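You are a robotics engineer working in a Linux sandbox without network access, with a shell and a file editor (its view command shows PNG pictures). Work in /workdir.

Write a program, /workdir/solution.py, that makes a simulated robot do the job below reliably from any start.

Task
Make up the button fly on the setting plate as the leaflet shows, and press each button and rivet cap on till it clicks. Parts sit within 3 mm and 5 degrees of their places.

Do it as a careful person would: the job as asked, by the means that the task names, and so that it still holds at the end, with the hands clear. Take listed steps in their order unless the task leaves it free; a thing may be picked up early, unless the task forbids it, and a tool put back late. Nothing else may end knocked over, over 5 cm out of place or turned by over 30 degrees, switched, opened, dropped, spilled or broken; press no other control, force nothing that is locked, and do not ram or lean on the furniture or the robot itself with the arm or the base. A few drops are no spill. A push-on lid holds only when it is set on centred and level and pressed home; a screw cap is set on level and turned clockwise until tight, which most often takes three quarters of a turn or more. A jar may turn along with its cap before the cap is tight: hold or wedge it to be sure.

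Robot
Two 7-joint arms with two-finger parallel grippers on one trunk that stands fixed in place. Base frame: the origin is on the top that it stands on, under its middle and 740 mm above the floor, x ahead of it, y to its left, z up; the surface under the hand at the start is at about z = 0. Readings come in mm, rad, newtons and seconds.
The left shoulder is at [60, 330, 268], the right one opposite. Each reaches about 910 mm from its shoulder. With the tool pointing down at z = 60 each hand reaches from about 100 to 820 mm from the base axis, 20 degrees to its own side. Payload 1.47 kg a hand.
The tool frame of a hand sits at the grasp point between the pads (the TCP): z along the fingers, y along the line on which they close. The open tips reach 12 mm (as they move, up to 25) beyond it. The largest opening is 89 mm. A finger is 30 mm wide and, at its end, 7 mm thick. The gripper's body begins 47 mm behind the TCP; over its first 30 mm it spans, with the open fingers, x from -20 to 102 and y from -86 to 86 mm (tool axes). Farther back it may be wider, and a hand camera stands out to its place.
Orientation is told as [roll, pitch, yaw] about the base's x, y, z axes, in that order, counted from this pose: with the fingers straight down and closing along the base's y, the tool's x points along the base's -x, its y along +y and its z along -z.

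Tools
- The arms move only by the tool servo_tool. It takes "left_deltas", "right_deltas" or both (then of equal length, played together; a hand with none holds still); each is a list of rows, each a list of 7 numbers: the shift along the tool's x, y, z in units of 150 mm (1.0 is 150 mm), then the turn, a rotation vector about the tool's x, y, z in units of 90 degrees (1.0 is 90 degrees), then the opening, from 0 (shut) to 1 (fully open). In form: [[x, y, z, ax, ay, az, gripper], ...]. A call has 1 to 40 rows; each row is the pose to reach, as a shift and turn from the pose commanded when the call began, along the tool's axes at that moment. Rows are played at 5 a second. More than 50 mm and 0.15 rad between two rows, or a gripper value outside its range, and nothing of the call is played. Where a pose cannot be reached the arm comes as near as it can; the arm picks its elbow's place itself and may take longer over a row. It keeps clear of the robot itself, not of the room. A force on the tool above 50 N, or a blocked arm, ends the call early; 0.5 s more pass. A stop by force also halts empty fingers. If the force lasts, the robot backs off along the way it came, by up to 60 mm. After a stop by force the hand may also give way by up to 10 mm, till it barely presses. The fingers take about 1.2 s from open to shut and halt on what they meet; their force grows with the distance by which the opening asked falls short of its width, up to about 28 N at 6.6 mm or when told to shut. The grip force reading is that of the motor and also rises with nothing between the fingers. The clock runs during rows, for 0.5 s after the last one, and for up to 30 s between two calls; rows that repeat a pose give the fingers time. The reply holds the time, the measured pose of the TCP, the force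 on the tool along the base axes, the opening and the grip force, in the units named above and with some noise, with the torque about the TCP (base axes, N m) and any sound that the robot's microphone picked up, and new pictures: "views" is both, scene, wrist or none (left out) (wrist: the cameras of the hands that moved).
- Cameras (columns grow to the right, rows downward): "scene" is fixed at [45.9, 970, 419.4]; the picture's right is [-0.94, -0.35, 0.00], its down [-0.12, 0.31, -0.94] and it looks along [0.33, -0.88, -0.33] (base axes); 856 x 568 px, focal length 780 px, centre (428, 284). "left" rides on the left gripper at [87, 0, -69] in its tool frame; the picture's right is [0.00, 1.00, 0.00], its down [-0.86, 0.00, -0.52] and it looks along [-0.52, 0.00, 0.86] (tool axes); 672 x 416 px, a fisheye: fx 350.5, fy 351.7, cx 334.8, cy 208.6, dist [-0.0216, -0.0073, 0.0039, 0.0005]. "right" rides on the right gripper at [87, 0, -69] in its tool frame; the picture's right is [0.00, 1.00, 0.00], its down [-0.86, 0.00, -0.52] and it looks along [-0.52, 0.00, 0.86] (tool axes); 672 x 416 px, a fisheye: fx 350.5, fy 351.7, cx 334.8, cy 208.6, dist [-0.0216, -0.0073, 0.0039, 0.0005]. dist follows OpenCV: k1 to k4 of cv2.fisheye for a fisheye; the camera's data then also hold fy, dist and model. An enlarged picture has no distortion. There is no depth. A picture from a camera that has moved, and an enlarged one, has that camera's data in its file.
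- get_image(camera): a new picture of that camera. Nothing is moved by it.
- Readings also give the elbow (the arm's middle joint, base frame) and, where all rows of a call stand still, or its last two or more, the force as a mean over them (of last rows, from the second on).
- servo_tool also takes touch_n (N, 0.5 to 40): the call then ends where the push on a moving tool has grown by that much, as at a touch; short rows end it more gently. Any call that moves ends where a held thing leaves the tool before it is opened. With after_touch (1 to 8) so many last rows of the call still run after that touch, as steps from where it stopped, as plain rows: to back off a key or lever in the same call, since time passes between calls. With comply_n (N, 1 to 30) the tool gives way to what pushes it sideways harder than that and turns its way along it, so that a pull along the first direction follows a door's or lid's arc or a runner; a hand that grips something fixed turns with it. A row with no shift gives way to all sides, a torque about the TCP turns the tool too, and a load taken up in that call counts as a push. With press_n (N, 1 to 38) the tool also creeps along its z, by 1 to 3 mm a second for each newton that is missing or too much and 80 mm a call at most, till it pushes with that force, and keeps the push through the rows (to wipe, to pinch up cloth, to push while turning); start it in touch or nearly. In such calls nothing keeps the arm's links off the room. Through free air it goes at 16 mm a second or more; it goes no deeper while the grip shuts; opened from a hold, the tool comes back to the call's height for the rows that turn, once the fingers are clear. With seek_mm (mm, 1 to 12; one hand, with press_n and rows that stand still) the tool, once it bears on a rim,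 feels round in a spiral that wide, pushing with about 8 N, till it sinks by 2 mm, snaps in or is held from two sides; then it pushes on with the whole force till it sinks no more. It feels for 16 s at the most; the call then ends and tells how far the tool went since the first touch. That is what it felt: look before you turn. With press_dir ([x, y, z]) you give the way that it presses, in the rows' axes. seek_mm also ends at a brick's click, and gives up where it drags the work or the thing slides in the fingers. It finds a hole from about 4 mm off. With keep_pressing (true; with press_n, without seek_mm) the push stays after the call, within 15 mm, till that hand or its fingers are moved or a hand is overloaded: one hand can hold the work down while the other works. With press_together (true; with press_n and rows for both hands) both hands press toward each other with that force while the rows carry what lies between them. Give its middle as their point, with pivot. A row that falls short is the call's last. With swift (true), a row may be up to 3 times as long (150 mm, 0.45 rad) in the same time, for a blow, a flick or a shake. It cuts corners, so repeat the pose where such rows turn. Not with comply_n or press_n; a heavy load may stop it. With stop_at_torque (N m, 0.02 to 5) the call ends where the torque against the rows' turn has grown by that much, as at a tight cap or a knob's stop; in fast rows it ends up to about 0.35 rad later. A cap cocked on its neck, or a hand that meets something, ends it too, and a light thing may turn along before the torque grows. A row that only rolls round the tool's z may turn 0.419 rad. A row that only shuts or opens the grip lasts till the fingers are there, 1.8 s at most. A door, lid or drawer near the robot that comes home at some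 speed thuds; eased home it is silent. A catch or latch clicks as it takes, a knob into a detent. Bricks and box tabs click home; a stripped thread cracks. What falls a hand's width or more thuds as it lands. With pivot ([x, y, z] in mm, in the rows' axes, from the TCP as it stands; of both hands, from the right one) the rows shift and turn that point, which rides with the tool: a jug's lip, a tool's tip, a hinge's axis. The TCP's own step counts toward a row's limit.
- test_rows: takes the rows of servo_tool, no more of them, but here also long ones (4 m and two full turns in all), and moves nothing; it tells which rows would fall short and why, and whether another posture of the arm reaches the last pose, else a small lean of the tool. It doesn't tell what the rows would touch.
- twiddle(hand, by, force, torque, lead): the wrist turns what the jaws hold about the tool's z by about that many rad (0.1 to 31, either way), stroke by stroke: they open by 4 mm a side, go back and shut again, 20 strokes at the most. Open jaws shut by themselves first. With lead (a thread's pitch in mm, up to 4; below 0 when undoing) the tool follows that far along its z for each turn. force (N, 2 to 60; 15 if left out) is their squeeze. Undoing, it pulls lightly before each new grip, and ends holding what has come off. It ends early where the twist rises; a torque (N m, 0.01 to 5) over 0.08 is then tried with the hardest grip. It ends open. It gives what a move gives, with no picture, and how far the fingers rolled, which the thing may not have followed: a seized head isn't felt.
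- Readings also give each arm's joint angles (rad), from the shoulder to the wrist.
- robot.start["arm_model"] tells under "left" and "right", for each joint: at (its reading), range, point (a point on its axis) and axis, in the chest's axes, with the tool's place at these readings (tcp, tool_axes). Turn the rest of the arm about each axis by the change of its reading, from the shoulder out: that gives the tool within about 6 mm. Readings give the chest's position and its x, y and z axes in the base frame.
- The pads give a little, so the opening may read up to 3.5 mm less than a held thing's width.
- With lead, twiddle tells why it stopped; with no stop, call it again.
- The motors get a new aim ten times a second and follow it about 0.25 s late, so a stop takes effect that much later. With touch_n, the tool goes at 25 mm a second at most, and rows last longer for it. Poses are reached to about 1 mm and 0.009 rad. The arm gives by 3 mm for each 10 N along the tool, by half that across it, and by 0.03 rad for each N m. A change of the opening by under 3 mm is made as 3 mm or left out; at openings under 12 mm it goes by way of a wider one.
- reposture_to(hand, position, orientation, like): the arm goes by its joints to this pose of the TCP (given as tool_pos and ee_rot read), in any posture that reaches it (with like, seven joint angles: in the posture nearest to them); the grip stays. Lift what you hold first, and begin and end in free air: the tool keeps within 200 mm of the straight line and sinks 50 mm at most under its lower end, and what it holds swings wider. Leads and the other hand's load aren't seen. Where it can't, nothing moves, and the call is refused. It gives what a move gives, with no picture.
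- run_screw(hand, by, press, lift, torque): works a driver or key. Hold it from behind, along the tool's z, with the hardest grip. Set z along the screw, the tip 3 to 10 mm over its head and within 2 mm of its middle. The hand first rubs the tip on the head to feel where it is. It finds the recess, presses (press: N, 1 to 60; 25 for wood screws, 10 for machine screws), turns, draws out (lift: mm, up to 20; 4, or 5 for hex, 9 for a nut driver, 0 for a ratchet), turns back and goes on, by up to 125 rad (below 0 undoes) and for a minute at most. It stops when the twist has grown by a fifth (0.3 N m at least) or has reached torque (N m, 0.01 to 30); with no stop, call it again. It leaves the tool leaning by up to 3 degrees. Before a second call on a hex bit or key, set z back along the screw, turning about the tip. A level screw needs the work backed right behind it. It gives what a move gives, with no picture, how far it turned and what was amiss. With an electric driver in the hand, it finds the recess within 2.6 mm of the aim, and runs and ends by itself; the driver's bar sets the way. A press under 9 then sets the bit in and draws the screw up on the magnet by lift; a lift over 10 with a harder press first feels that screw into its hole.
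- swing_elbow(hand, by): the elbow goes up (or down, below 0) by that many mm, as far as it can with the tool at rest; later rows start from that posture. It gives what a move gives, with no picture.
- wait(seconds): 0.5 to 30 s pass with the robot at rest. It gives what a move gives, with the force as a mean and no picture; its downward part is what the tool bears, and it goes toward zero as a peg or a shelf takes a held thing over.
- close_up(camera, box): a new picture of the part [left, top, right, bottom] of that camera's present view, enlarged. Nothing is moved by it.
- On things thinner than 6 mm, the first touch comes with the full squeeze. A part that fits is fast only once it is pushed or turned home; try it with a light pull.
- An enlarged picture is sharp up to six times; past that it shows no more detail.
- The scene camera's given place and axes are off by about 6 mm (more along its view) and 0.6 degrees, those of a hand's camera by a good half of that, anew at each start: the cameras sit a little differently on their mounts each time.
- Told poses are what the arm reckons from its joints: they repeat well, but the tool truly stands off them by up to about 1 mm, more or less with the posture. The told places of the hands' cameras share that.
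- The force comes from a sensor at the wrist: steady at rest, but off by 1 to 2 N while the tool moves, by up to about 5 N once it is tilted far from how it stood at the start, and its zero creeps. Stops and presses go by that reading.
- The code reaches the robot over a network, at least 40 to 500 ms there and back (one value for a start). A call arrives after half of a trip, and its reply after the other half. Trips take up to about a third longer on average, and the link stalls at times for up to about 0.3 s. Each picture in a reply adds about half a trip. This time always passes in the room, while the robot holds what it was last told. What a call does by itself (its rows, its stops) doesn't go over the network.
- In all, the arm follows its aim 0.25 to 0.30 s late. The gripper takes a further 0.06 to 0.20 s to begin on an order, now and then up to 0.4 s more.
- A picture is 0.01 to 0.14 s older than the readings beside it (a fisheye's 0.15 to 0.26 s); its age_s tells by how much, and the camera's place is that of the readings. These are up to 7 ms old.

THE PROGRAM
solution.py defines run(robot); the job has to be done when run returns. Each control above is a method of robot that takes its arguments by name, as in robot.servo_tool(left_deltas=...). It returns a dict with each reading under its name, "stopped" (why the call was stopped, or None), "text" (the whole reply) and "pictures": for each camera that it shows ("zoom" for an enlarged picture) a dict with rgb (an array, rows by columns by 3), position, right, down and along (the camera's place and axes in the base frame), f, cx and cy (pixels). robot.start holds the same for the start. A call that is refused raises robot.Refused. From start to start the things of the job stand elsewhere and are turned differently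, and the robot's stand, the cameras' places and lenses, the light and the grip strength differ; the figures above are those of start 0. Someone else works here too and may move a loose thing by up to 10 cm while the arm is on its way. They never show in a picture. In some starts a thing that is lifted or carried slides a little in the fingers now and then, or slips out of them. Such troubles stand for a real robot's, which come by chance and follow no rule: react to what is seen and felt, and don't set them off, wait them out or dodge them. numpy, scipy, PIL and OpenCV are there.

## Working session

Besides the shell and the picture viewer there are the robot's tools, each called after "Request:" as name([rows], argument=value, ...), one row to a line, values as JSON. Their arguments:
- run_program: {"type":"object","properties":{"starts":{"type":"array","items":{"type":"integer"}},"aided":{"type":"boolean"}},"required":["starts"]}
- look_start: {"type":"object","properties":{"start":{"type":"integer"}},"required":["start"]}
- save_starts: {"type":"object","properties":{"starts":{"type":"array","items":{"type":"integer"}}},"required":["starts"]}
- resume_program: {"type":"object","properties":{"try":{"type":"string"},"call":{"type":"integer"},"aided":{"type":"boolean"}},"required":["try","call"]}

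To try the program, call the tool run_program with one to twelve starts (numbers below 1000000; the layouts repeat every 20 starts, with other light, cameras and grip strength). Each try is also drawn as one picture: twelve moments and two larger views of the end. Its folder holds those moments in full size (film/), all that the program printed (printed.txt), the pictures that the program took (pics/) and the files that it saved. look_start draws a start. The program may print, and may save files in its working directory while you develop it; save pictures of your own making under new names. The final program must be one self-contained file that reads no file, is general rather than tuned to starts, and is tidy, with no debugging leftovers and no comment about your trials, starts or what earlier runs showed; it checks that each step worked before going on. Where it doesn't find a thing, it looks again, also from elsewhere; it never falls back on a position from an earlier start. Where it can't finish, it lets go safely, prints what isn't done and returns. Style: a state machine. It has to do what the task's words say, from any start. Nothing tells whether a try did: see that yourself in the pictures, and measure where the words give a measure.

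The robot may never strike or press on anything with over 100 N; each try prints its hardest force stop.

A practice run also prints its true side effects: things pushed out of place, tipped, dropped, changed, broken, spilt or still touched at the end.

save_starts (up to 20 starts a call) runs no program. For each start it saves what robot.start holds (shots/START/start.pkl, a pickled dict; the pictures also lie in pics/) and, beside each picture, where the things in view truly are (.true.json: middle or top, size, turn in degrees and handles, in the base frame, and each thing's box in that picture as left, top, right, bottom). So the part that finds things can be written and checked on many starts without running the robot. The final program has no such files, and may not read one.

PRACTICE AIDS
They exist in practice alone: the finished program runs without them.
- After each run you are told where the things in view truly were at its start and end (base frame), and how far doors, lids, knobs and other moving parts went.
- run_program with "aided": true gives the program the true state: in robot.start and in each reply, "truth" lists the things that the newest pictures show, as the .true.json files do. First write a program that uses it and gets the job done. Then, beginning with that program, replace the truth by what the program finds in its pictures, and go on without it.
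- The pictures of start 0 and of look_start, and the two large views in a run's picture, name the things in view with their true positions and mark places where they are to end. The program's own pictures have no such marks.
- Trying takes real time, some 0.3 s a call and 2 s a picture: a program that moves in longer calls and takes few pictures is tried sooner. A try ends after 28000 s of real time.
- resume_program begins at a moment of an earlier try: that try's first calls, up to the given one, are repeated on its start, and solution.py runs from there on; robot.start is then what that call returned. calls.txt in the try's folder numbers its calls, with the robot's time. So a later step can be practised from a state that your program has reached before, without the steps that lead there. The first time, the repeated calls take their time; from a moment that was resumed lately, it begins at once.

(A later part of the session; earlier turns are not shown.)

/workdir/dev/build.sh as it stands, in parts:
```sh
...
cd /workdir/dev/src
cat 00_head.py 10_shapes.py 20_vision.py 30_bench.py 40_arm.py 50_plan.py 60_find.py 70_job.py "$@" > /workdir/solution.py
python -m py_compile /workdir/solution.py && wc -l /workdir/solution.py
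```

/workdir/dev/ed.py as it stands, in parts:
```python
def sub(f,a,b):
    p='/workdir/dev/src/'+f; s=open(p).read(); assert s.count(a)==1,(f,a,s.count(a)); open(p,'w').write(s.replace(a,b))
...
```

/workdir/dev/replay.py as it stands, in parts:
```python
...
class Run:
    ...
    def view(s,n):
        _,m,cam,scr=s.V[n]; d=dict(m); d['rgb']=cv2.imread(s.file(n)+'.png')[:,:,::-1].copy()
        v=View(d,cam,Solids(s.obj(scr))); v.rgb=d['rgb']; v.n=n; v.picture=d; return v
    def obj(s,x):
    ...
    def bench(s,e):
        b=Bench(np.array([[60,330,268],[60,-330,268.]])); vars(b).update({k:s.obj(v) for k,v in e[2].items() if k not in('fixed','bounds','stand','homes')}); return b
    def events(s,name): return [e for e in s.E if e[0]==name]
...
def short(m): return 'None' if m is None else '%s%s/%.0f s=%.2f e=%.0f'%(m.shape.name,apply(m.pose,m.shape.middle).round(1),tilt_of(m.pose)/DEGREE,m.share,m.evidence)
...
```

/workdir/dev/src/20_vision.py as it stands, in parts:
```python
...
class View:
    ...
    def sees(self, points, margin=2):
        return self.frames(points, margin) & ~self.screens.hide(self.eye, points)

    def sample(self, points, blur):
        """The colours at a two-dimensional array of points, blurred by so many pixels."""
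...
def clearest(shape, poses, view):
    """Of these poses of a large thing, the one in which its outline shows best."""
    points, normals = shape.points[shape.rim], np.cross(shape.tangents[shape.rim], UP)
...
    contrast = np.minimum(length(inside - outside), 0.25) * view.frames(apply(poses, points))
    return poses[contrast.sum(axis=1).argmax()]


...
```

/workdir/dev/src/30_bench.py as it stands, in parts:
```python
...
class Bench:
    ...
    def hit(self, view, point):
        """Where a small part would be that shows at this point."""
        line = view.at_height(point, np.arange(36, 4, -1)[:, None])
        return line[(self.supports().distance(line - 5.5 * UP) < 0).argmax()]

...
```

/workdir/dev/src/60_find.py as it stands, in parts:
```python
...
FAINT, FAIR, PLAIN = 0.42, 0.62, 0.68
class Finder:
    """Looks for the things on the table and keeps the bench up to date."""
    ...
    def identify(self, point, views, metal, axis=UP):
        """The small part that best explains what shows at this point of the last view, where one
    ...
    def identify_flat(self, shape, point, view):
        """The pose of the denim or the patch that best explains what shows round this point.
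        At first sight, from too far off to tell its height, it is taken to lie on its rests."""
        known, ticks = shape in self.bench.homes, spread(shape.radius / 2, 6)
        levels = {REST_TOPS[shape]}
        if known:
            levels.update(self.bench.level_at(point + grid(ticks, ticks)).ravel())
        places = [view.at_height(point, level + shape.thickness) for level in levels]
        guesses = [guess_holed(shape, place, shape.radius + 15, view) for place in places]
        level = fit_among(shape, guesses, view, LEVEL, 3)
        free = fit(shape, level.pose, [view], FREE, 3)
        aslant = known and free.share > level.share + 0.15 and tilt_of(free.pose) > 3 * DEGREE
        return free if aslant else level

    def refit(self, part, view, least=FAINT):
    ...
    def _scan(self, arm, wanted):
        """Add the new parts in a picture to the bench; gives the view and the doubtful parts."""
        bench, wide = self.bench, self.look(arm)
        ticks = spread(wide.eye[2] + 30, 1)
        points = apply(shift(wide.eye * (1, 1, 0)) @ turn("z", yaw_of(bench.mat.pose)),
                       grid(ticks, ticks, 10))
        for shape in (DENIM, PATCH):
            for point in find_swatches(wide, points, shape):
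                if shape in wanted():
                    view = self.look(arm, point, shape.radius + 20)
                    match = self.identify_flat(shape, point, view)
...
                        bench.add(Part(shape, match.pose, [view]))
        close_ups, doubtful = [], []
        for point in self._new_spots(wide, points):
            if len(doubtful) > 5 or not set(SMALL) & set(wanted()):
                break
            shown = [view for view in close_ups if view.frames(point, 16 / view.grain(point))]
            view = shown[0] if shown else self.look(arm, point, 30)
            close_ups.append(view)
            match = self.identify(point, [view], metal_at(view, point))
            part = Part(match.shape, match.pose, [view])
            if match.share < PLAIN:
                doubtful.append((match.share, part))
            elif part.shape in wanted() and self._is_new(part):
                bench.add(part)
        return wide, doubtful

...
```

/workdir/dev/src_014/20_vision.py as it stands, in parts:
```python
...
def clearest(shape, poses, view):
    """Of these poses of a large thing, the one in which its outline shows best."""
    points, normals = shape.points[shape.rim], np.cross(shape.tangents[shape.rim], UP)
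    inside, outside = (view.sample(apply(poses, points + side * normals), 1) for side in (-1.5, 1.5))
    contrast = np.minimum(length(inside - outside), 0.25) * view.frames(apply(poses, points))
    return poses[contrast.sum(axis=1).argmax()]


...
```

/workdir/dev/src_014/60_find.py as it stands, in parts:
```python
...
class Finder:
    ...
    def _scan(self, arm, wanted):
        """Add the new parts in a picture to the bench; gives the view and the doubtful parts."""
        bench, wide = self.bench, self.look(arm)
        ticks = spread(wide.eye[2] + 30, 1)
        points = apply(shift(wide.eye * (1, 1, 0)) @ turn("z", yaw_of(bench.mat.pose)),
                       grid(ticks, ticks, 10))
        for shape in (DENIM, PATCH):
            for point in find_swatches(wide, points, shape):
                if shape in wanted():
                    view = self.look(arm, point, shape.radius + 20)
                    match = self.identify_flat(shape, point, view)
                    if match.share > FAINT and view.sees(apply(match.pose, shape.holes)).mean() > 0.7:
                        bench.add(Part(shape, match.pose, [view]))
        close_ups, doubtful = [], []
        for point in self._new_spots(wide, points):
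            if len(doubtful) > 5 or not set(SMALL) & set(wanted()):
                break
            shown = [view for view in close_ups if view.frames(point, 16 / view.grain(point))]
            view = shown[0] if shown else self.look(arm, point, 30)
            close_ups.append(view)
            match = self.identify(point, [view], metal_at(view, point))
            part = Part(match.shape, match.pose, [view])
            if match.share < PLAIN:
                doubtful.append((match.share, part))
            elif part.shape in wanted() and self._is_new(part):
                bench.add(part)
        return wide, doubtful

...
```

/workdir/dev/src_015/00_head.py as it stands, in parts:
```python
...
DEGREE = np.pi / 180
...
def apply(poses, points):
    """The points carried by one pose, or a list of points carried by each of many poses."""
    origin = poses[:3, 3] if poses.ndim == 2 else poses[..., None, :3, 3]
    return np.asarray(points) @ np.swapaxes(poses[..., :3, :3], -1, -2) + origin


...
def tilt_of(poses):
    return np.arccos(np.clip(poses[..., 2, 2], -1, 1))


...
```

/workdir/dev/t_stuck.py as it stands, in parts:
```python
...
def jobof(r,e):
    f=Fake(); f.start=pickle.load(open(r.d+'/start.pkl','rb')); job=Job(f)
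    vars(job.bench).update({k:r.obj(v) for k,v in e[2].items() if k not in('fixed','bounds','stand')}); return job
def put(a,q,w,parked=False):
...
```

```bash
cd /workdir/dev; sed -n 220,223p src/20_vision.py; sed -n 249,252p src/60_find.py; cat > e17.py <<'E'
from ed import *
sub('20_vision.py','''    inside, outside = (view.sample(apply(poses, points + side * normals), 1) for side in (-1.5, 1.5))
''','''    inside, outside = (view.sample(apply(poses, points + way * normals), 1) for way in (-1.5, 1.5))
''')
sub('60_find.py','''                    if match.share > FAINT and view.sees(apply(match.pose, shape.holes)).mean() > 0.7:
''','''                    in_sight = view.sees(apply(match.pose, shape.holes)).mean()
                    if match.share > FAINT and in_sight > 0.7:
''')
E
python e17.py && ./build.sh 90_debug.py; awk 'length>100 {print FILENAME": "FNR": "length}' src/[0-7]*.py; rm -rf src_015; cp -r src src_015
cat > t_flat15.py <<'E'
exec(open('/workdir/dev/replay.py').read())
for d in ('014_start42','014_start50','014_start53','012_start26','012_start28','012_start58'):
    r=Run(d)
    for e in r.events('identify_flat'):
        b=r.bench(e); m=Finder(b,None).identify_flat(*r.obj(e[1])); print(d,short(r.obj(e[3])),'->',short(m))
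r=Run('014_start42'); e=r.events('identify')[0]; print(short(r.obj(e[3])),short(Finder(r.bench(e),None).identify(*r.obj(e[1]))))
v=r.obj(e[1][1])[-1]; print(r.bench(e).hit(v,e[1][0]),e[1][0])
E
sed -i "s/if k not in('fixed','bounds','stand')/if k not in('fixed','bounds','stand','homes')/" replay.py; python t_flat15.py
```

```text
    """Of these poses of a large thing, the one in which its outline shows best."""
    points, normals = shape.points[shape.rim], np.cross(shape.tangents[shape.rim], UP)
    inside, outside = (view.sample(apply(poses, points + side * normals), 1) for side in (-1.5, 1.5))
    contrast = np.minimum(length(inside - outside), 0.25) * view.frames(apply(poses, points))
                    view = self.look(arm, point, shape.radius + 20)
                    match = self.identify_flat(shape, point, view)
                    if match.share > FAINT and view.sees(apply(match.pose, shape.holes)).mean() > 0.7:
                        bench.add(Part(shape, match.pose, [view]))
2107 /workdir/solution.py
014_start42 denim[349.  374.9  27. ]/0 s=0.53 e=86 -> denim[349.  374.9  27. ]/0 s=0.53 e=86
014_start42 leather patch[412.1 -41.4  19.7]/0 s=0.85 e=77 -> leather patch[409.7 -38.7  24. ]/0 s=0.68 e=49
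014_start42 denim[348.9 373.9  27. ]/0 s=0.58 e=118 -> denim[348.9 373.9  27. ]/0 s=0.58 e=118
014_start42 leather patch[411.1 -39.3  23. ]/0 s=0.80 e=69 -> leather patch[410.5 -39.3  24. ]/0 s=0.65 e=43
014_start50 denim[398.5 322.8  27. ]/0 s=0.57 e=112 -> denim[398.5 322.8  27. ]/0 s=0.57 e=112
014_start50 leather patch[462.  -92.   20.2]/1 s=0.82 e=73 -> leather patch[459.9 -89.5  24. ]/0 s=0.66 e=45
014_start50 denim[400. 323.  27.]/0 s=0.58 e=106 -> denim[400. 323.  27.]/0 s=0.58 e=106
014_start50 leather patch[460.6 -89.7  23. ]/0 s=0.66 e=46 -> leather patch[460.6 -90.2  24. ]/0 s=0.51 e=19
014_start50 leather patch[461.4 -89.6  22.3]/1 s=0.76 e=63 -> leather patch[460.4 -89.7  24. ]/0 s=0.43 e=4
014_start53 denim[398.  372.5  27. ]/0 s=0.65 e=160 -> denim[398.  372.5  27. ]/0 s=0.65 e=160
014_start53 leather patch[464.  -46.8  13.2]/4 s=0.76 e=61 -> leather patch[458.7 -40.1  24. ]/0 s=0.59 e=33
014_start53 denim[400.2 373.   27. ]/0 s=0.68 e=170 -> denim[400.2 373.   27. ]/0 s=0.68 e=170
014_start53 leather patch[461.3 -38.9  22.4]/8 s=0.76 e=63 -> leather patch[460.9 -39.2  24. ]/0 s=0.49 e=16
014_start53 leather patch[461.2 -39.8  23.5]/0 s=0.63 e=40 -> leather patch[461.  -39.8  24. ]/0 s=0.56 e=29
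012_start26 denim[349.7 373.5  27. ]/0 s=0.75 e=226 -> denim[349.7 373.5  27. ]/0 s=0.75 e=226
012_start26 leather patch[413.3 -46.3  12.5]/4 s=0.77 e=62 -> leather patch[407.4 -38.8  24. ]/0 s=0.61 e=37
012_start26 denim[349.5 372.5  27. ]/0 s=0.80 e=253 -> denim[349.5 372.5  27. ]/0 s=0.80 e=253
012_start26 leather patch[409.5 -40.6  24. ]/0 s=0.68 e=49 -> leather patch[409.5 -40.6  24. ]/0 s=0.68 e=49
012_start26 leather patch[409.6 -39.7  22.9]/2 s=0.85 e=79 -> leather patch[410.3 -39.7  24. ]/0 s=0.56 e=27
012_start28 denim[349.7 272.9  27. ]/0 s=0.78 e=241 -> denim[349.7 272.9  27. ]/0 s=0.78 e=241
012_start28 leather patch[ 411.6 -142.5   19.6]/0 s=0.89 e=86 -> leather patch[ 409.1 -139.7   24. ]/0 s=0.72 e=56
012_start58 denim[399.3 324.7  27. ]/0 s=0.69 e=187 -> denim[399.3 324.7  27. ]/0 s=0.69 e=187
012_start58 leather patch[461.7 -91.6  19.7]/0 s=0.89 e=85 -> leather patch[459.3 -88.8  24. ]/0 s=0.73 e=58
012_start58 denim[399.2 323.3  27. ]/0 s=0.87 e=298 -> denim[399.2 323.3  27. ]/0 s=0.87 e=298
012_start58 leather patch[459.3 -89.8  23. ]/0 s=0.75 e=60 -> leather patch[459.9 -89.8  24. ]/0 s=0.63 e=40
button[323.6 -95.7  14.3]/0 s=0.73 e=42 button[323.6 -95.7  14.3]/0 s=0.73 e=42
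[324.23 -98.57  14.  ] [324.23 -98.57  14.  ]
```

```bash
cd /workdir/dev; cat > e18.py <<'E'
from ed import *
sub('60_find.py','''        aslant = known and free.share > level.share + 0.15 and tilt_of(free.pose) > 3 * DEGREE
        return free if aslant else level
''','''        if known and free.share > level.share + 0.15 and tilt_of(free.pose) > 3 * DEGREE:
            return free
        level.share = max(level.share, free.share)
        return level
''')
E
python e18.py && ./build.sh 90_debug.py; python t_flat15.py | grep -o "\-> .*" | tr '\n' ' '; rm -rf src_015; cp -r src src_015
```

```text
2109 /workdir/solution.py
-> denim[349.  374.9  27. ]/0 s=0.54 e=86 -> leather patch[409.7 -38.7  24. ]/0 s=0.85 e=49 -> denim[348.9 373.9  27. ]/0 s=0.64 e=118 -> leather patch[410.5 -39.3  24. ]/0 s=0.85 e=43 -> denim[398.5 322.8  27. ]/0 s=0.57 e=112 -> leather patch[459.9 -89.5  24. ]/0 s=0.82 e=45 -> denim[400. 323.  27.]/0 s=0.62 e=106 -> leather patch[460.6 -90.2  24. ]/0 s=0.76 e=19 -> leather patch[460.4 -89.7  24. ]/0 s=0.76 e=4 -> denim[398.  372.5  27. ]/0 s=0.65 e=160 -> leather patch[458.7 -40.1  24. ]/0 s=0.76 e=33 -> denim[400.2 373.   27. ]/0 s=0.72 e=170 -> leather patch[460.9 -39.2  24. ]/0 s=0.77 e=16 -> leather patch[461.  -39.8  24. ]/0 s=0.77 e=29 -> denim[349.7 373.5  27. ]/0 s=0.75 e=226 -> leather patch[407.4 -38.8  24. ]/0 s=0.86 e=37 -> denim[349.5 372.5  27. ]/0 s=0.84 e=253 -> leather patch[409.5 -40.6  24. ]/0 s=0.80 e=49 -> leather patch[410.3 -39.7  24. ]/0 s=0.85 e=27 -> denim[349.7 272.9  27. ]/0 s=0.78 e=241 -> leather patch[ 409.1 -139.7   24. ]/0 s=0.89 e=56 -> denim[399.3 324.7  27. ]/0 s=0.69 e=187 -> leather patch[459.3 -88.8  24. ]/0 s=0.89 e=58 -> denim[399.2 323.3  27. ]/0 s=0.92 e=298 -> leather patch[459.9 -89.8  24. ]/0 s=0.82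 e=40 
```

Request:
run_program(starts=[42,32,37,61,63,79,64,70,71,75,67,74], aided=true)

```text
start 42: the program ran to its end; ended at 1101 s after 624 calls; force stops 0; side effects: none; picture: runs/015_start42/film.png
truly, at the start (base frame, mm): button tack middle [195.0, -5.0, 15.0], turned -90.0 degrees; button tack middle [207.0, -40.0, 15.0], turned -90.0 degrees; button tack middle [326.0, -147.0, 15.0], turned 30.0 degrees; button tack middle [193.0, -190.0, 6.0], turned -36.0 degrees; button tack middle [225.0, -190.0, 6.0], turned -66.0 degrees; rivet post middle [391.0, 64.0, 16.0], turned 15.0 degrees; rivet post middle [326.0, 25.0, 16.0], turned -40.0 degrees; denim fly piece middle [349.0, 373.0, 25.0], turned -90.0 degrees; leather patch middle [410.0, -40.0, 23.0], turned 0.0 degrees; jeans button middle [260.0, 0.0, 14.0], turned -90.0 degrees; jeans button middle [171.0, 88.0, 14.0], turned -62.0 degrees; jeans button middle [324.0, -98.0, 14.0], turned 17.0 degrees; jeans button middle [451.0, -130.0, 14.0], turned 52.0 degrees; jeans button middle [138.0, -56.0, 5.0], turned 79.0 degrees; rivet cap middle [435.0, -183.0, 6.0], turned 180.0 degrees; rivet cap middle [361.0, -171.0, 13.0], turned 127.0 degrees
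truly, at the end (base frame, mm): button tack middle [315.0, 193.0, 25.0], turned -53.0 degrees; button tack middle [315.0, 154.0, 25.0], turned -59.0 degrees; button tack middle [316.0, 230.0, 25.0], turned 40.0 degrees; button tack middle [315.0, 116.0, 25.0], turned 4.0 degrees; button tack middle [316.0, 79.0, 25.0], turned -36.0 degrees; rivet post middle [271.0, 231.0, 26.0], turned 15.0 degrees; rivet post middle [228.0, 230.0, 26.0], turned -51.0 degrees; denim fly piece middle [270.0, 153.0, 23.0], turned -90.0 degrees; leather patch middle [249.0, 230.0, 26.0], turned -90.0 degrees; jeans button middle [315.0, 154.0, 30.0], turned -120.0 degrees; jeans button middle [315.0, 193.0, 30.0], turned -73.0 degrees; jeans button middle [315.0, 116.0, 30.0], turned 17.0 degrees; jeans button middle [316.0, 230.0, 30.0], turned 171.0 degrees; jeans button middle [316.0, 79.0, 30.0], turned 78.0 degrees; rivet cap middle [228.0, 230.0, 32.0], turned -150.0 degrees; rivet cap middle [271.0, 231.0, 32.0], turned 142.0 degrees
pick: the fingers met something beside the button
pick: the fingers met something beside the button
pick: the fingers met something beside the button
approach: the button is no longer where it was
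pick: the fingers met something beside the button
pick: the fingers met something beside the button
pick: the fingers met something beside the button
pick: the fingers met something beside the button
approach: the rivet cap is no longer where it was
The button fly is made up.
clock 1101 real 2591 views 151

start 32: the program ran to its end; ended at 703 s after 437 calls; force stops 0; side effects: none; picture: runs/015_start32/film.png
truly, at the start (base frame, mm): button tack middle [195.0, -5.0, 15.0], turned -90.0 degrees; button tack middle [207.0, -40.0, 15.0], turned -90.0 degrees; button tack middle [283.0, -33.0, 15.0], turned 57.0 degrees; button tack middle [137.0, -161.0, 6.0], turned 19.0 degrees; button tack middle [223.0, -261.0, 6.0], turned -157.0 degrees; rivet post middle [429.0, 36.0, 16.0], turned -24.0 degrees; rivet post middle [392.0, 200.0, 16.0], turned 62.0 degrees; denim fly piece middle [349.0, 373.0, 25.0], turned -90.0 degrees; leather patch middle [410.0, -40.0, 23.0], turned 0.0 degrees; jeans button middle [260.0, 0.0, 14.0], turned -90.0 degrees; jeans button middle [309.0, -164.0, 14.0], turned -12.0 degrees; jeans button middle [346.0, -149.0, 14.0], turned 121.0 degrees; jeans button middle [447.0, -156.0, 14.0], turned -37.0 degrees; jeans button middle [303.0, -119.0, 14.0], turned 50.0 degrees; rivet cap middle [437.0, -99.0, 13.0], turned -46.0 degrees; rivet cap middle [301.0, -75.0, 13.0], turned 117.0 degrees
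truly, at the end (base frame, mm): button tack middle [315.0, 154.0, 25.0], turned -59.0 degrees; button tack middle [315.0, 116.0, 25.0], turned -61.0 degrees; button tack middle [315.0, 192.0, 25.0], turned 67.0 degrees; button tack middle [315.0, 79.0, 25.0], turned 89.0 degrees; button tack middle [315.0, 230.0, 25.0], turned -146.0 degrees; rivet post middle [270.0, 230.0, 26.0], turned -23.0 degrees; rivet post middle [228.0, 231.0, 26.0], turned 63.0 degrees; denim fly piece middle [270.0, 154.0, 23.0], turned -90.0 degrees; leather patch middle [249.0, 230.0, 26.0], turned -90.0 degrees; jeans button middle [315.0, 230.0, 30.0], turned -50.0 degrees; jeans button middle [315.0, 79.0, 30.0], turned -1.0 degrees; jeans button middle [315.0, 154.0, 30.0], turned 92.0 degrees; jeans button middle [315.0, 192.0, 30.0], turned -37.0 degrees; jeans button middle [315.0, 116.0, 30.0], turned 51.0 degrees; rivet cap middle [270.0, 230.0, 32.0], turned 4.0 degrees; rivet cap middle [228.0, 231.0, 32.0], turned 178.0 degrees
The button fly is made up.
clock 703 real 1917 views 106

start 37: the program ran to its end; ended at 1073 s after 569 calls; force stops 0; side effects: none; picture: runs/015_start37/film.png
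truly, at the start (base frame, mm): button tack middle [195.0, -5.0, 15.0], turned -90.0 degrees; button tack middle [207.0, -40.0, 15.0], turned -90.0 degrees; button tack middle [153.0, -16.0, 6.0], turned -62.0 degrees; button tack middle [150.0, -101.0, 6.0], turned 137.0 degrees; button tack middle [235.0, -120.0, 15.0], turned -70.0 degrees; rivet post middle [433.0, 61.0, 16.0], turned 167.0 degrees; rivet post middle [381.0, 69.0, 16.0], turned -55.0 degrees; denim fly piece middle [349.0, 373.0, 25.0], turned -90.0 degrees; leather patch middle [410.0, -40.0, 23.0], turned 0.0 degrees; jeans button middle [260.0, 0.0, 14.0], turned -90.0 degrees; jeans button middle [164.0, 169.0, 14.0], turned 105.0 degrees; jeans button middle [443.0, -101.0, 14.0], turned -111.0 degrees; jeans button middle [354.0, -194.0, 5.0], turned 58.0 degrees; jeans button middle [393.0, -139.0, 14.0], turned 150.0 degrees; rivet cap middle [149.0, 24.0, 4.0], turned -54.0 degrees; rivet cap middle [310.0, -105.0, 13.0], turned 31.0 degrees
truly, at the end (base frame, mm): button tack middle [315.0, 192.0, 25.0], turned -89.0 degrees; button tack middle [315.0, 78.0, 25.0], turned -85.0 degrees; button tack middle [315.0, 116.0, 25.0], turned -175.0 degrees; button tack middle [315.0, 154.0, 25.0], turned -70.0 degrees; rivet post middle [270.0, 230.0, 26.0], turned 168.0 degrees; rivet post middle [228.0, 230.0, 26.0], turned 13.0 degrees; denim fly piece middle [270.0, 152.0, 23.0], turned -90.0 degrees; leather patch middle [249.0, 229.0, 26.0], turned 90.0 degrees; jeans button middle [315.0, 116.0, 30.0], turned -121.0 degrees; jeans button middle [315.0, 230.0, 30.0], turned 156.0 degrees; jeans button middle [315.0, 192.0, 30.0], turned -111.0 degrees; jeans button middle [315.0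, 78.0, 30.0], turned 118.0 degrees; jeans button middle [315.0, 154.0, 30.0], turned 150.0 degrees; rivet cap middle [228.0, 230.0, 32.0], turned -85.0 degrees; rivet cap middle [270.0, 230.0, 32.0], turned 30.0 degrees; small blue jeans middle [348.0, 684.0, 30.0], its own corners (two of the hem, then the upper outer ends) [[342.0, 695.0, 2.0], [265.0, 687.0, 6.0], [246.0, 630.0, 16.0], [343.0, 743.0, 61.0]], the middle of its top edge [352.0, 672.0, 37.0], 22% lying open
lower: the tack stops 1.3 mm above its seat
set_down: stopped (left hand): the held thing left the tool; the commanded pose is now the measured one
pick: stopped in row 6 (right hand): the held thing left the tool; the commanded pose is now the measured one
approach: the button is no longer where it was
The button fly is made up.
clock 1073 real 2530 views 141

start 61: the program ran to its end; ended at 684 s after 413 calls; force stops 0; side effects: none; picture: runs/015_start61/film.png
truly, at the start (base frame, mm): button tack middle [245.0, -55.0, 15.0], turned -90.0 degrees; button tack middle [257.0, -90.0, 15.0], turned -90.0 degrees; button tack middle [508.0, -137.0, 15.0], turned 1.0 degrees; button tack middle [275.0, -261.0, 6.0], turned 11.0 degrees; button tack middle [252.0, -228.0, 15.0], turned -134.0 degrees; rivet post middle [405.0, -35.0, 16.0], turned -56.0 degrees; rivet post middle [498.0, -7.0, 16.0], turned -24.0 degrees; denim fly piece middle [399.0, 323.0, 25.0], turned -90.0 degrees; leather patch middle [460.0, -90.0, 23.0], turned 0.0 degrees; jeans button middle [310.0, -50.0, 14.0], turned -90.0 degrees; jeans button middle [325.0, -88.0, 14.0], turned -90.0 degrees; jeans button middle [351.0, -135.0, 14.0], turned 104.0 degrees; jeans button middle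 [213.0, 29.0, 14.0], turned -95.0 degrees; jeans button middle [310.0, -228.0, 14.0], turned -114.0 degrees; rivet cap middle [473.0, -242.0, 4.0], turned -116.0 degrees; rivet cap middle [390.0, -243.0, 4.0], turned 91.0 degrees
truly, at the end (base frame, mm): button tack middle [364.0, 143.0, 25.0], turned -79.0 degrees; button tack middle [364.0, 105.0, 25.0], turned -50.0 degrees; button tack middle [364.0, 29.0, 25.0], turned -48.0 degrees; button tack middle [364.0, 181.0, 25.0], turned 12.0 degrees; button tack middle [364.0, 66.0, 25.0], turned -65.0 degrees; rivet post middle [319.0, 180.0, 26.0], turned -79.0 degrees; rivet post middle [278.0, 180.0, 26.0], turned -76.0 degrees; denim fly piece middle [318.0, 103.0, 23.0], turned -90.0 degrees; leather patch middle [299.0, 180.0, 26.0], turned 90.0 degrees; jeans button middle [364.0, 105.0, 30.0], turned -60.0 degrees; jeans button middle [364.0, 143.0, 30.0], turned -40.0 degrees; jeans button middle [364.0, 66.0, 30.0], turned 154.0 degrees; jeans button middle [364.0, 181.0, 30.0], turned -76.0 degrees; jeans button middle [364.0, 29.0, 30.0], turned -64.0 degrees; rivet cap middle [278.0, 180.0, 32.0], turned -46.0 degrees; rivet cap middle [319.0, 180.0, 32.0], turned 61.0 degrees
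approach: the tack is no longer where it was
The button fly is made up.
clock 684 real 1817 views 102

start 63: the program ran to its end; ended at 1088 s after 581 calls; force stops 0; side effects: none; picture: runs/015_start63/film.png
truly, at the start (base frame, mm): button tack middle [195.0, -55.0, 15.0], turned -90.0 degrees; button tack middle [207.0, -90.0, 15.0], turned -90.0 degrees; button tack middle [327.0, -147.0, 15.0], turned -96.0 degrees; button tack middle [91.0, -191.0, 6.0], turned 144.0 degrees; button tack middle [216.0, -198.0, 15.0], turned -105.0 degrees; rivet post middle [381.0, 98.0, 16.0], turned 129.0 degrees; rivet post middle [433.0, -2.0, 16.0], turned 14.0 degrees; denim fly piece middle [349.0, 323.0, 25.0], turned -90.0 degrees; leather patch middle [410.0, -90.0, 23.0], turned 0.0 degrees; jeans button middle [260.0, -50.0, 14.0], turned -90.0 degrees; jeans button middle [437.0, -151.0, 14.0], turned 28.0 degrees; jeans button middle [175.0, -94.0, 14.0], turned 165.0 degrees; jeans button middle [269.0, -125.0, 14.0], turned -170.0 degrees; jeans button middle [413.0, -217.0, 14.0], turned 44.0 degrees; rivet cap middle [297.0, -93.0, 13.0], turned 48.0 degrees; rivet cap middle [365.0, -137.0, 13.0], turned 143.0 degrees
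truly, at the end (base frame, mm): button tack middle [315.0, 28.0, 25.0], turned -140.0 degrees; rivet post middle [269.0, 180.0, 26.0], turned 159.0 degrees; rivet post middle [227.0, 181.0, 26.0], turned 11.0 degrees; denim fly piece middle [269.0, 103.0, 23.0], turned -90.0 degrees; leather patch middle [248.0, 180.0, 26.0], turned -91.0 degrees; jeans button middle [315.0, 181.0, 30.0], turned -78.0 degrees; jeans button middle [315.0, 142.0, 30.0], turned 58.0 degrees; jeans button middle [315.0, 28.0, 30.0], turned -174.0 degrees; jeans button middle [315.0, 66.0, 30.0], turned 160.0 degrees; jeans button middle [315.0, 104.0, 30.0], turned 55.0 degrees; rivet cap middle [269.0, 180.0, 32.0], turned 59.0 degrees; rivet cap middle [227.0, 181.0, 32.0], turned 172.0 degrees; small blue jeans middle [349.0, 634.0, 30.0], its own corners (two of the hem, then the upper outer ends) [[342.0, 645.0, 2.0], [265.0, 637.0, 6.0], [246.0, 580.0, 16.0], [343.0, 693.0, 61.0]], the middle of its top edge [352.0, 622.0, 37.0], 22% lying open
carry: stopped (left hand): the held thing left the tool; the commanded pose is now the measured one
set_down: stopped (left hand): the held thing left the tool; the commanded pose is now the measured one
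carry: stopped (left hand): the held thing left the tool; the commanded pose is now the measured one
lower: the denim stops 9.3 mm above its seat
approach: the button is no longer where it was
The button fly is made up.
clock 1088 real 2575 views 156

start 79: the program ran to its end; ended at 1053 s after 538 calls; force stops 0; side effects: none; picture: runs/015_start79/film.png
truly, at the start (base frame, mm): button tack middle [195.0, -5.0, 15.0], turned -90.0 degrees; button tack middle [207.0, -40.0, 15.0], turned -90.0 degrees; button tack middle [148.0, -65.0, 6.0], turned -26.0 degrees; button tack middle [66.0, -102.0, 6.0], turned -69.0 degrees; button tack middle [134.0, -132.0, 6.0], turned -75.0 degrees; rivet post middle [451.0, 177.0, 16.0], turned 4.0 degrees; rivet post middle [326.0, 19.0, 16.0], turned 119.0 degrees; denim fly piece middle [350.0, 373.0, 25.0], turned -90.0 degrees; leather patch middle [410.0, -40.0, 23.0], turned 0.0 degrees; jeans button middle [260.0, 0.0, 14.0], turned -90.0 degrees; jeans button middle [396.0, -192.0, 7.0], turned 10.0 degrees; jeans button middle [435.0, -135.0, 14.0], turned 136.0 degrees; jeans button middle [545.0, -114.0, 5.0], turned 69.0 degrees; jeans button middle [379.0, -85.0, 14.0], turned 167.0 degrees; rivet cap middle [325.0, -140.0, 13.0], turned 85.0 degrees; rivet cap middle [272.0, -158.0, 13.0], turned -9.0 degrees
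truly, at the end (base frame, mm): rivet post middle [228.0, 231.0, 26.0], turned 37.0 degrees; rivet post middle [270.0, 230.0, 26.0], turned 100.0 degrees; denim fly piece middle [270.0, 153.0, 23.0], turned -90.0 degrees; leather patch middle [250.0, 230.0, 26.0], turned -90.0 degrees; jeans button middle [315.0, 230.0, 30.0], turned -62.0 degrees; jeans button middle [315.0, 78.0, 30.0], turned 87.0 degrees; jeans button middle [316.0, 154.0, 30.0], turned 136.0 degrees; jeans button middle [315.0, 192.0, 30.0], turned 109.0 degrees; jeans button middle [315.0, 116.0, 30.0], turned 167.0 degrees; rivet cap middle [270.0, 230.0, 32.0], turned 155.0 degrees; rivet cap middle [228.0, 231.0, 32.0], turned 111.0 degrees; small blue jeans middle [349.0, 684.0, 30.0], its own corners (two of the hem, then the upper outer ends) [[342.0, 695.0, 2.0], [266.0, 687.0, 6.0], [246.0, 630.0, 16.0], [343.0, 743.0, 61.0]], the middle of its top edge [352.0, 671.0, 37.0], 22% lying open
The button fly is made up.
clock 1053 real 2491 views 144

start 64: the program ran to its end; ended at 667 s after 398 calls; force stops 0; side effects: none; picture: runs/015_start64/film.png
truly, at the start (base frame, mm): button tack middle [245.0, -55.0, 15.0], turned -90.0 degrees; button tack middle [257.0, -90.0, 15.0], turned -90.0 degrees; button tack middle [414.0, -194.0, 15.0], turned 19.0 degrees; button tack middle [199.0, -278.0, 6.0], turned -12.0 degrees; button tack middle [270.0, -270.0, 6.0], turned -53.0 degrees; rivet post middle [421.0, 32.0, 16.0], turned 151.0 degrees; rivet post middle [431.0, 69.0, 16.0], turned 11.0 degrees; denim fly piece middle [400.0, 323.0, 25.0], turned -90.0 degrees; leather patch middle [460.0, -90.0, 23.0], turned 0.0 degrees; jeans button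 middle [310.0, -50.0, 14.0], turned -90.0 degrees; jeans button middle [215.0, 51.0, 14.0], turned -22.0 degrees; jeans button middle [476.0, -191.0, 14.0], turned 101.0 degrees; jeans button middle [352.0, -241.0, 5.0], turned 89.0 degrees; jeans button middle [326.0, -161.0, 14.0], turned -124.0 degrees; rivet cap middle [206.0, 17.0, 6.0], turned 90.0 degrees; rivet cap middle [382.0, -134.0, 13.0], turned -158.0 degrees
truly, at the end (base frame, mm): button tack middle [365.0, 142.0, 25.0], turned -77.0 degrees; button tack middle [364.0, 104.0, 25.0], turned -80.0 degrees; button tack middle [364.0, 28.0, 25.0], turned 38.0 degrees; button tack middle [365.0, 66.0, 25.0], turned -1.0 degrees; button tack middle [366.0, 180.0, 25.0], turned -73.0 degrees; rivet post middle [277.0, 180.0, 26.0], turned 11.0 degrees; denim fly piece middle [319.0, 104.0, 23.0], turned -90.0 degrees; leather patch middle [299.0, 181.0, 26.0], turned 89.0 degrees; jeans button middle [366.0, 180.0, 30.0], turned -100.0 degrees; jeans button middle [364.0, 28.0, 30.0], turned -32.0 degrees; jeans button middle [365.0, 66.0, 30.0], turned 61.0 degrees; jeans button middle [364.0, 104.0, 30.0], turned 49.0 degrees; jeans button middle [365.0, 142.0, 30.0], turned -65.0 degrees; rivet cap middle [277.0, 180.0, 33.0], turned 12.0 degrees; rivet cap middle [320.0, 180.0, 32.0], turned -107.0 degrees; small blue jeans middle [399.0, 634.0, 30.0], its own corners (two of the hem, then the upper outer ends) [[392.0, 645.0, 2.0], [316.0, 637.0, 6.0], [296.0, 580.0, 16.0], [393.0, 693.0, 61.0]], the middle of its top edge [402.0, 621.0, 37.0], 22% lying open
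The button fly is made up.
clock 666 real 1691 views 92

start 70: the program ran to its end; ended at 892 s after 477 calls; force stops 0; side effects: none; picture: runs/015_start70/film.png
truly, at the start (base frame, mm): button tack middle [245.0, -55.0, 15.0], turned -90.0 degrees; button tack middle [257.0, -90.0, 15.0], turned -90.0 degrees; button tack middle [414.0, -132.0, 15.0], turned 133.0 degrees; button tack middle [216.0, -201.0, 15.0], turned 66.0 degrees; button tack middle [143.0, -133.0, 6.0], turned -10.0 degrees; rivet post middle [445.0, 36.0, 16.0], turned 74.0 degrees; rivet post middle [469.0, -5.0, 16.0], turned -26.0 degrees; denim fly piece middle [400.0, 323.0, 25.0], turned -90.0 degrees; leather patch middle [460.0, -90.0, 23.0], turned 0.0 degrees; jeans button middle [310.0, -50.0, 14.0], turned -90.0 degrees; jeans button middle [349.0, -39.0, 14.0], turned -175.0 degrees; jeans button middle [411.0, -245.0, 5.0], turned 174.0 degrees; jeans button middle [457.0, -142.0, 14.0], turned -68.0 degrees; jeans button middle [186.0, -106.0, 5.0], turned 75.0 degrees; rivet cap middle [425.0, -189.0, 13.0], turned 38.0 degrees; rivet cap middle [325.0, -220.0, 13.0], turned 148.0 degrees
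truly, at the end (base frame, mm): button tack middle [364.0, 142.0, 25.0], turned -82.0 degrees; button tack middle [365.0, 104.0, 25.0], turned -80.0 degrees; button tack middle [365.0, 180.0, 25.0], turned 109.0 degrees; button tack middle [366.0, 28.0, 25.0], turned 61.0 degrees; button tack middle [365.0, 66.0, 25.0], turned 0.0 degrees; rivet post middle [321.0, 180.0, 26.0], turned 103.0 degrees; rivet post middle [279.0, 180.0, 26.0], turned 24.0 degrees; denim fly piece middle [320.0, 103.0, 23.0], turned -90.0 degrees; leather patch middle [299.0, 180.0, 26.0], turned 90.0 degrees; jeans button middle [365.0, 180.0, 30.0], turned -110.0 degrees; jeans button middle [364.0, 142.0, 30.0], turned 175.0 degrees; jeans button middle [365.0, 66.0, 30.0], turned -136.0 degrees; jeans button middle [365.0, 104.0, 30.0], turned -99.0 degrees; jeans button middle [366.0, 28.0, 30.0], turned -97.0 degrees; rivet cap middle [321.0, 180.0, 32.0], turned 108.0 degrees; rivet cap middle [279.0, 180.0, 32.0], turned -142.0 degrees
carry: stopped (left hand): the held thing left the tool; the commanded pose is now the measured one
The button fly is made up.
clock 892 real 2282 views 114

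start 71: the program ran to its end; ended at 870 s after 488 calls; force stops 1, the hardest at 50 N; side effects: none; picture: runs/015_start71/film.png
truly, at the start (base frame, mm): button tack middle [245.0, -55.0, 15.0], turned -90.0 degrees; button tack middle [257.0, -90.0, 15.0], turned -90.0 degrees; button tack middle [333.0, -135.0, 15.0], turned -32.0 degrees; button tack middle [270.0, -312.0, 6.0], turned -154.0 degrees; button tack middle [273.0, -345.0, 6.0], turned 67.0 degrees; rivet post middle [419.0, 204.0, 16.0], turned -62.0 degrees; rivet post middle [450.0, 111.0, 16.0], turned -28.0 degrees; denim fly piece middle [399.0, 323.0, 25.0], turned -90.0 degrees; leather patch middle [460.0, -90.0, 23.0], turned 0.0 degrees; jeans button middle [310.0, -50.0, 14.0], turned -90.0 degrees; jeans button middle [433.0, -170.0, 14.0], turned 150.0 degrees; jeans button middle [491.0, -214.0, 14.0], turned 45.0 degrees; jeans button middle [395.0, -212.0, 14.0], turned 106.0 degrees; jeans button middle [517.0, -130.0, 7.0], turned 132.0 degrees; rivet cap middle [519.0, -170.0, 6.0], turned -87.0 degrees; rivet cap middle [437.0, -242.0, 4.0], turned 85.0 degrees
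truly, at the end (base frame, mm): button tack middle [365.0, 143.0, 25.0], turned -30.0 degrees; button tack middle [365.0, 181.0, 25.0], turned -17.0 degrees; button tack middle [365.0, 28.0, 25.0], turned -5.0 degrees; button tack middle [365.0, 104.0, 25.0], turned -41.0 degrees; button tack middle [365.0, 66.0, 25.0], turned 178.0 degrees; rivet post middle [278.0, 180.0, 26.0], turned -51.0 degrees; denim fly piece middle [319.0, 103.0, 23.0], turned -90.0 degrees; leather patch middle [300.0, 180.0, 26.0], turned 89.0 degrees; jeans button middle [365.0, 181.0, 30.0], turned -110.0 degrees; jeans button middle [365.0, 143.0, 30.0], turned 100.0 degrees; jeans button middle [365.0, 66.0, 30.0], turned 55.0 degrees; jeans button middle [365.0, 104.0, 30.0], turned 77.0 degrees; jeans button middle [365.0, 28.0, 30.0], turned -168.0 degrees; rivet cap middle [278.0, 180.0, 32.0], turned -164.0 degrees; rivet cap middle [320.0, 180.0, 32.0], turned 144.0 degrees; small blue jeans middle [399.0, 634.0, 30.0], its own corners (two of the hem, then the upper outer ends) [[392.0, 645.0, 2.0], [315.0, 637.0, 6.0], [296.0, 580.0, 16.0], [393.0, 693.0, 61.0]], the middle of its top edge [402.0, 622.0, 37.0], 22% lying open
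calibrate: stopped in row 25 (left hand): the force on the tool passed its limit at 50 N (the readings are from after the stop); the commanded pose is now the measured one
pick: stopped in row 6 (left hand): the held thing left the tool; the commanded pose is now the measured one
The button fly is made up.
clock 870 real 2219 views 111

start 75: the program ran to its end; ended at 743 s after 422 calls; force stops 0; side effects: none; picture: runs/015_start75/film.png
truly, at the start (base frame, mm): button tack middle [245.0, -55.0, 15.0], turned -90.0 degrees; button tack middle [257.0, -90.0, 15.0], turned -90.0 degrees; button tack middle [224.0, 27.0, 15.0], turned -111.0 degrees; button tack middle [278.0, -238.0, 8.0], turned -25.0 degrees; button tack middle [104.0, -178.0, 6.0], turned 13.0 degrees; rivet post middle [474.0, 37.0, 16.0], turned -13.0 degrees; rivet post middle [481.0, 162.0, 16.0], turned -175.0 degrees; denim fly piece middle [400.0, 323.0, 25.0], turned -90.0 degrees; leather patch middle [460.0, -90.0, 23.0], turned 0.0 degrees; jeans button middle [310.0, -50.0, 14.0], turned -90.0 degrees; jeans button middle [216.0, -104.0, 14.0], turned -76.0 degrees; jeans button middle [502.0, -135.0, 14.0], turned -51.0 degrees; jeans button middle [400.0, -197.0, 14.0], turned 94.0 degrees; jeans button middle [315.0, -238.0, 6.0], turned -141.0 degrees; rivet cap middle [422.0, -129.0, 13.0], turned -52.0 degrees; rivet cap middle [357.0, -215.0, 13.0], turned -161.0 degrees
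truly, at the end (base frame, mm): button tack middle [365.0, 142.0, 25.0], turned -80.0 degrees; button tack middle [365.0, 181.0, 25.0], turned -51.0 degrees; button tack middle [365.0, 104.0, 25.0], turned -71.0 degrees; button tack middle [365.0, 28.0, 25.0], turned 30.0 degrees; button tack middle [365.0, 66.0, 25.0], turned 90.0 degrees; rivet post middle [278.0, 180.0, 26.0], turned -156.0 degrees; denim fly piece middle [319.0, 103.0, 23.0], turned -90.0 degrees; leather patch middle [300.0, 181.0, 26.0], turned 91.0 degrees; jeans button middle [365.0, 181.0, 30.0], turned -110.0 degrees; jeans button middle [365.0, 142.0, 30.0], turned -86.0 degrees; jeans button middle [365.0, 104.0, 30.0], turned -81.0 degrees; jeans button middle [365.0, 66.0, 30.0], turned 92.0 degrees; jeans button middle [365.0, 28.0, 30.0], turned -90.0 degrees; rivet cap middle [320.0, 180.0, 32.0], turned -22.0 degrees; rivet cap middle [278.0, 180.0, 32.0], turned -131.0 degrees; small blue jeans middle [399.0, 634.0, 30.0], its own corners (two of the hem, then the upper outer ends) [[392.0, 645.0, 2.0], [316.0, 637.0, 6.0], [296.0, 580.0, 16.0], [393.0, 693.0, 61.0]], the middle of its top edge [402.0, 621.0, 37.0], 22% lying open
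The button fly is made up.
clock 743 real 1982 views 104

start 67: the program ran to its end; ended at 752 s after 439 calls; force stops 0; side effects: none; picture: runs/015_start67/film.png
truly, at the start (base frame, mm): button tack middle [195.0, -5.0, 15.0], turned -90.0 degrees; button tack middle [207.0, -40.0, 15.0], turned -90.0 degrees; button tack middle [147.0, -5.0, 3.0], turned 22.0 degrees; button tack middle [109.0, -90.0, 6.0], turned 95.0 degrees; button tack middle [187.0, -194.0, 6.0], turned 134.0 degrees; rivet post middle [423.0, 193.0, 16.0], turned 45.0 degrees; rivet post middle [377.0, 61.0, 16.0], turned -154.0 degrees; denim fly piece middle [349.0, 373.0, 25.0], turned -90.0 degrees; leather patch middle [410.0, -40.0, 23.0], turned 0.0 degrees; jeans button middle [260.0, 0.0, 14.0], turned -90.0 degrees; jeans button middle [438.0, -96.0, 14.0], turned 119.0 degrees; jeans button middle [304.0, -86.0, 14.0], turned 7.0 degrees; jeans button middle [357.0, -179.0, 14.0], turned 96.0 degrees; jeans button middle [378.0, -87.0, 14.0], turned 110.0 degrees; rivet cap middle [385.0, -148.0, 13.0], turned -13.0 degrees; rivet cap middle [151.0, 63.0, 4.0], turned 27.0 degrees
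truly, at the end (base frame, mm): button tack middle [315.0, 192.0, 25.0], turned -50.0 degrees; button tack middle [315.0, 230.0, 25.0], turned -79.0 degrees; button tack middle [315.0, 78.0, 25.0], turned -151.0 degrees; button tack middle [315.0, 116.0, 25.0], turned 104.0 degrees; button tack middle [314.0, 155.0, 25.0], turned 173.0 degrees; rivet post middle [228.0, 230.0, 26.0], turned 44.0 degrees; rivet post middle [270.0, 231.0, 26.0], turned -154.0 degrees; denim fly piece middle [270.0, 153.0, 23.0], turned -90.0 degrees; leather patch middle [249.0, 230.0, 26.0], turned -90.0 degrees; jeans button middle [314.0, 155.0, 30.0], turned -120.0 degrees; jeans button middle [315.0, 230.0, 30.0], turned -171.0 degrees; jeans button middle [315.0, 116.0, 30.0], turned 17.0 degrees; jeans button middle [315.0, 78.0, 30.0], turned 99.0 degrees; jeans button middle [315.0, 192.0, 30.0], turned 90.0 degrees; rivet cap middle [270.0, 231.0, 32.0], turned 26.0 degrees; rivet cap middle [228.0, 230.0, 32.0], turned 27.0 degrees
The button fly is made up.
clock 752 real 1978 views 104

start 74: the program ran to its end; ended at 893 s after 550 calls; force stops 1, the hardest at 50 N; side effects: none; picture: runs/015_start74/film.png
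truly, at the start (base frame, mm): button tack middle [195.0, -55.0, 15.0], turned -90.0 degrees; button tack middle [207.0, -90.0, 15.0], turned -90.0 degrees; button tack middle [175.0, 100.0, 15.0], turned 146.0 degrees; button tack middle [211.0, -238.0, 6.0], turned 29.0 degrees; button tack middle [169.0, -181.0, 15.0], turned 115.0 degrees; rivet post middle [389.0, -2.0, 16.0], turned 25.0 degrees; rivet post middle [410.0, 84.0, 16.0], turned -16.0 degrees; denim fly piece middle [350.0, 323.0, 25.0], turned -90.0 degrees; leather patch middle [410.0, -90.0, 23.0], turned 0.0 degrees; jeans button middle [260.0, -50.0, 14.0], turned -90.0 degrees; jeans button middle [383.0, -238.0, 6.0], turned -52.0 degrees; jeans button middle [153.0, -42.0, 7.0], turned 72.0 degrees; jeans button middle [267.0, -129.0, 14.0], turned -54.0 degrees; jeans button middle [246.0, -242.0, 5.0], turned -177.0 degrees; rivet cap middle [333.0, -224.0, 13.0], turned 147.0 degrees; rivet cap middle [352.0, -180.0, 13.0], turned 158.0 degrees
truly, at the end (base frame, mm): button tack middle [315.0, 180.0, 25.0], turned -10.0 degrees; button tack middle [315.0, 142.0, 25.0], turned -30.0 degrees; button tack middle [314.0, 29.0, 25.0], turned 136.0 degrees; button tack middle [315.0, 105.0, 25.0], turned 93.0 degrees; rivet post middle [269.0, 180.0, 26.0], turned 101.0 degrees; rivet post middle [228.0, 180.0, 26.0], turned -2.0 degrees; denim fly piece middle [269.0, 103.0, 23.0], turned -90.0 degrees; leather patch middle [248.0, 180.0, 26.0], turned 90.0 degrees; jeans button middle [315.0, 180.0, 30.0], turned -50.0 degrees; jeans button middle [315.0, 66.0, 30.0], turned 4.0 degrees; jeans button middle [314.0, 29.0, 30.0], turned -19.0 degrees; jeans button middle [315.0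, 142.0, 30.0], turned -84.0 degrees; jeans button middle [315.0, 105.0, 30.0], turned 151.0 degrees; rivet cap middle [228.0, 180.0, 32.0], turned 148.0 degrees; rivet cap middle [269.0, 180.0, 32.0], turned -143.0 degrees; small blue jeans middle [349.0, 634.0, 30.0], its own corners (two of the hem, then the upper outer ends) [[342.0, 645.0, 2.0], [266.0, 637.0, 6.0], [246.0, 580.0, 16.0], [343.0, 693.0, 61.0]], the middle of its top edge [352.0, 621.0, 37.0], 22% lying open
lower: stopped in row 14 (left hand): the force on the tool passed its limit at 50 N (the readings are from after the stop); the commanded pose is now the measured one
approach: the tack is no longer where it was
lower: the rivet post stops 1.5 mm above its seat
The button fly is made up.
clock 893 real 2245 views 134
```

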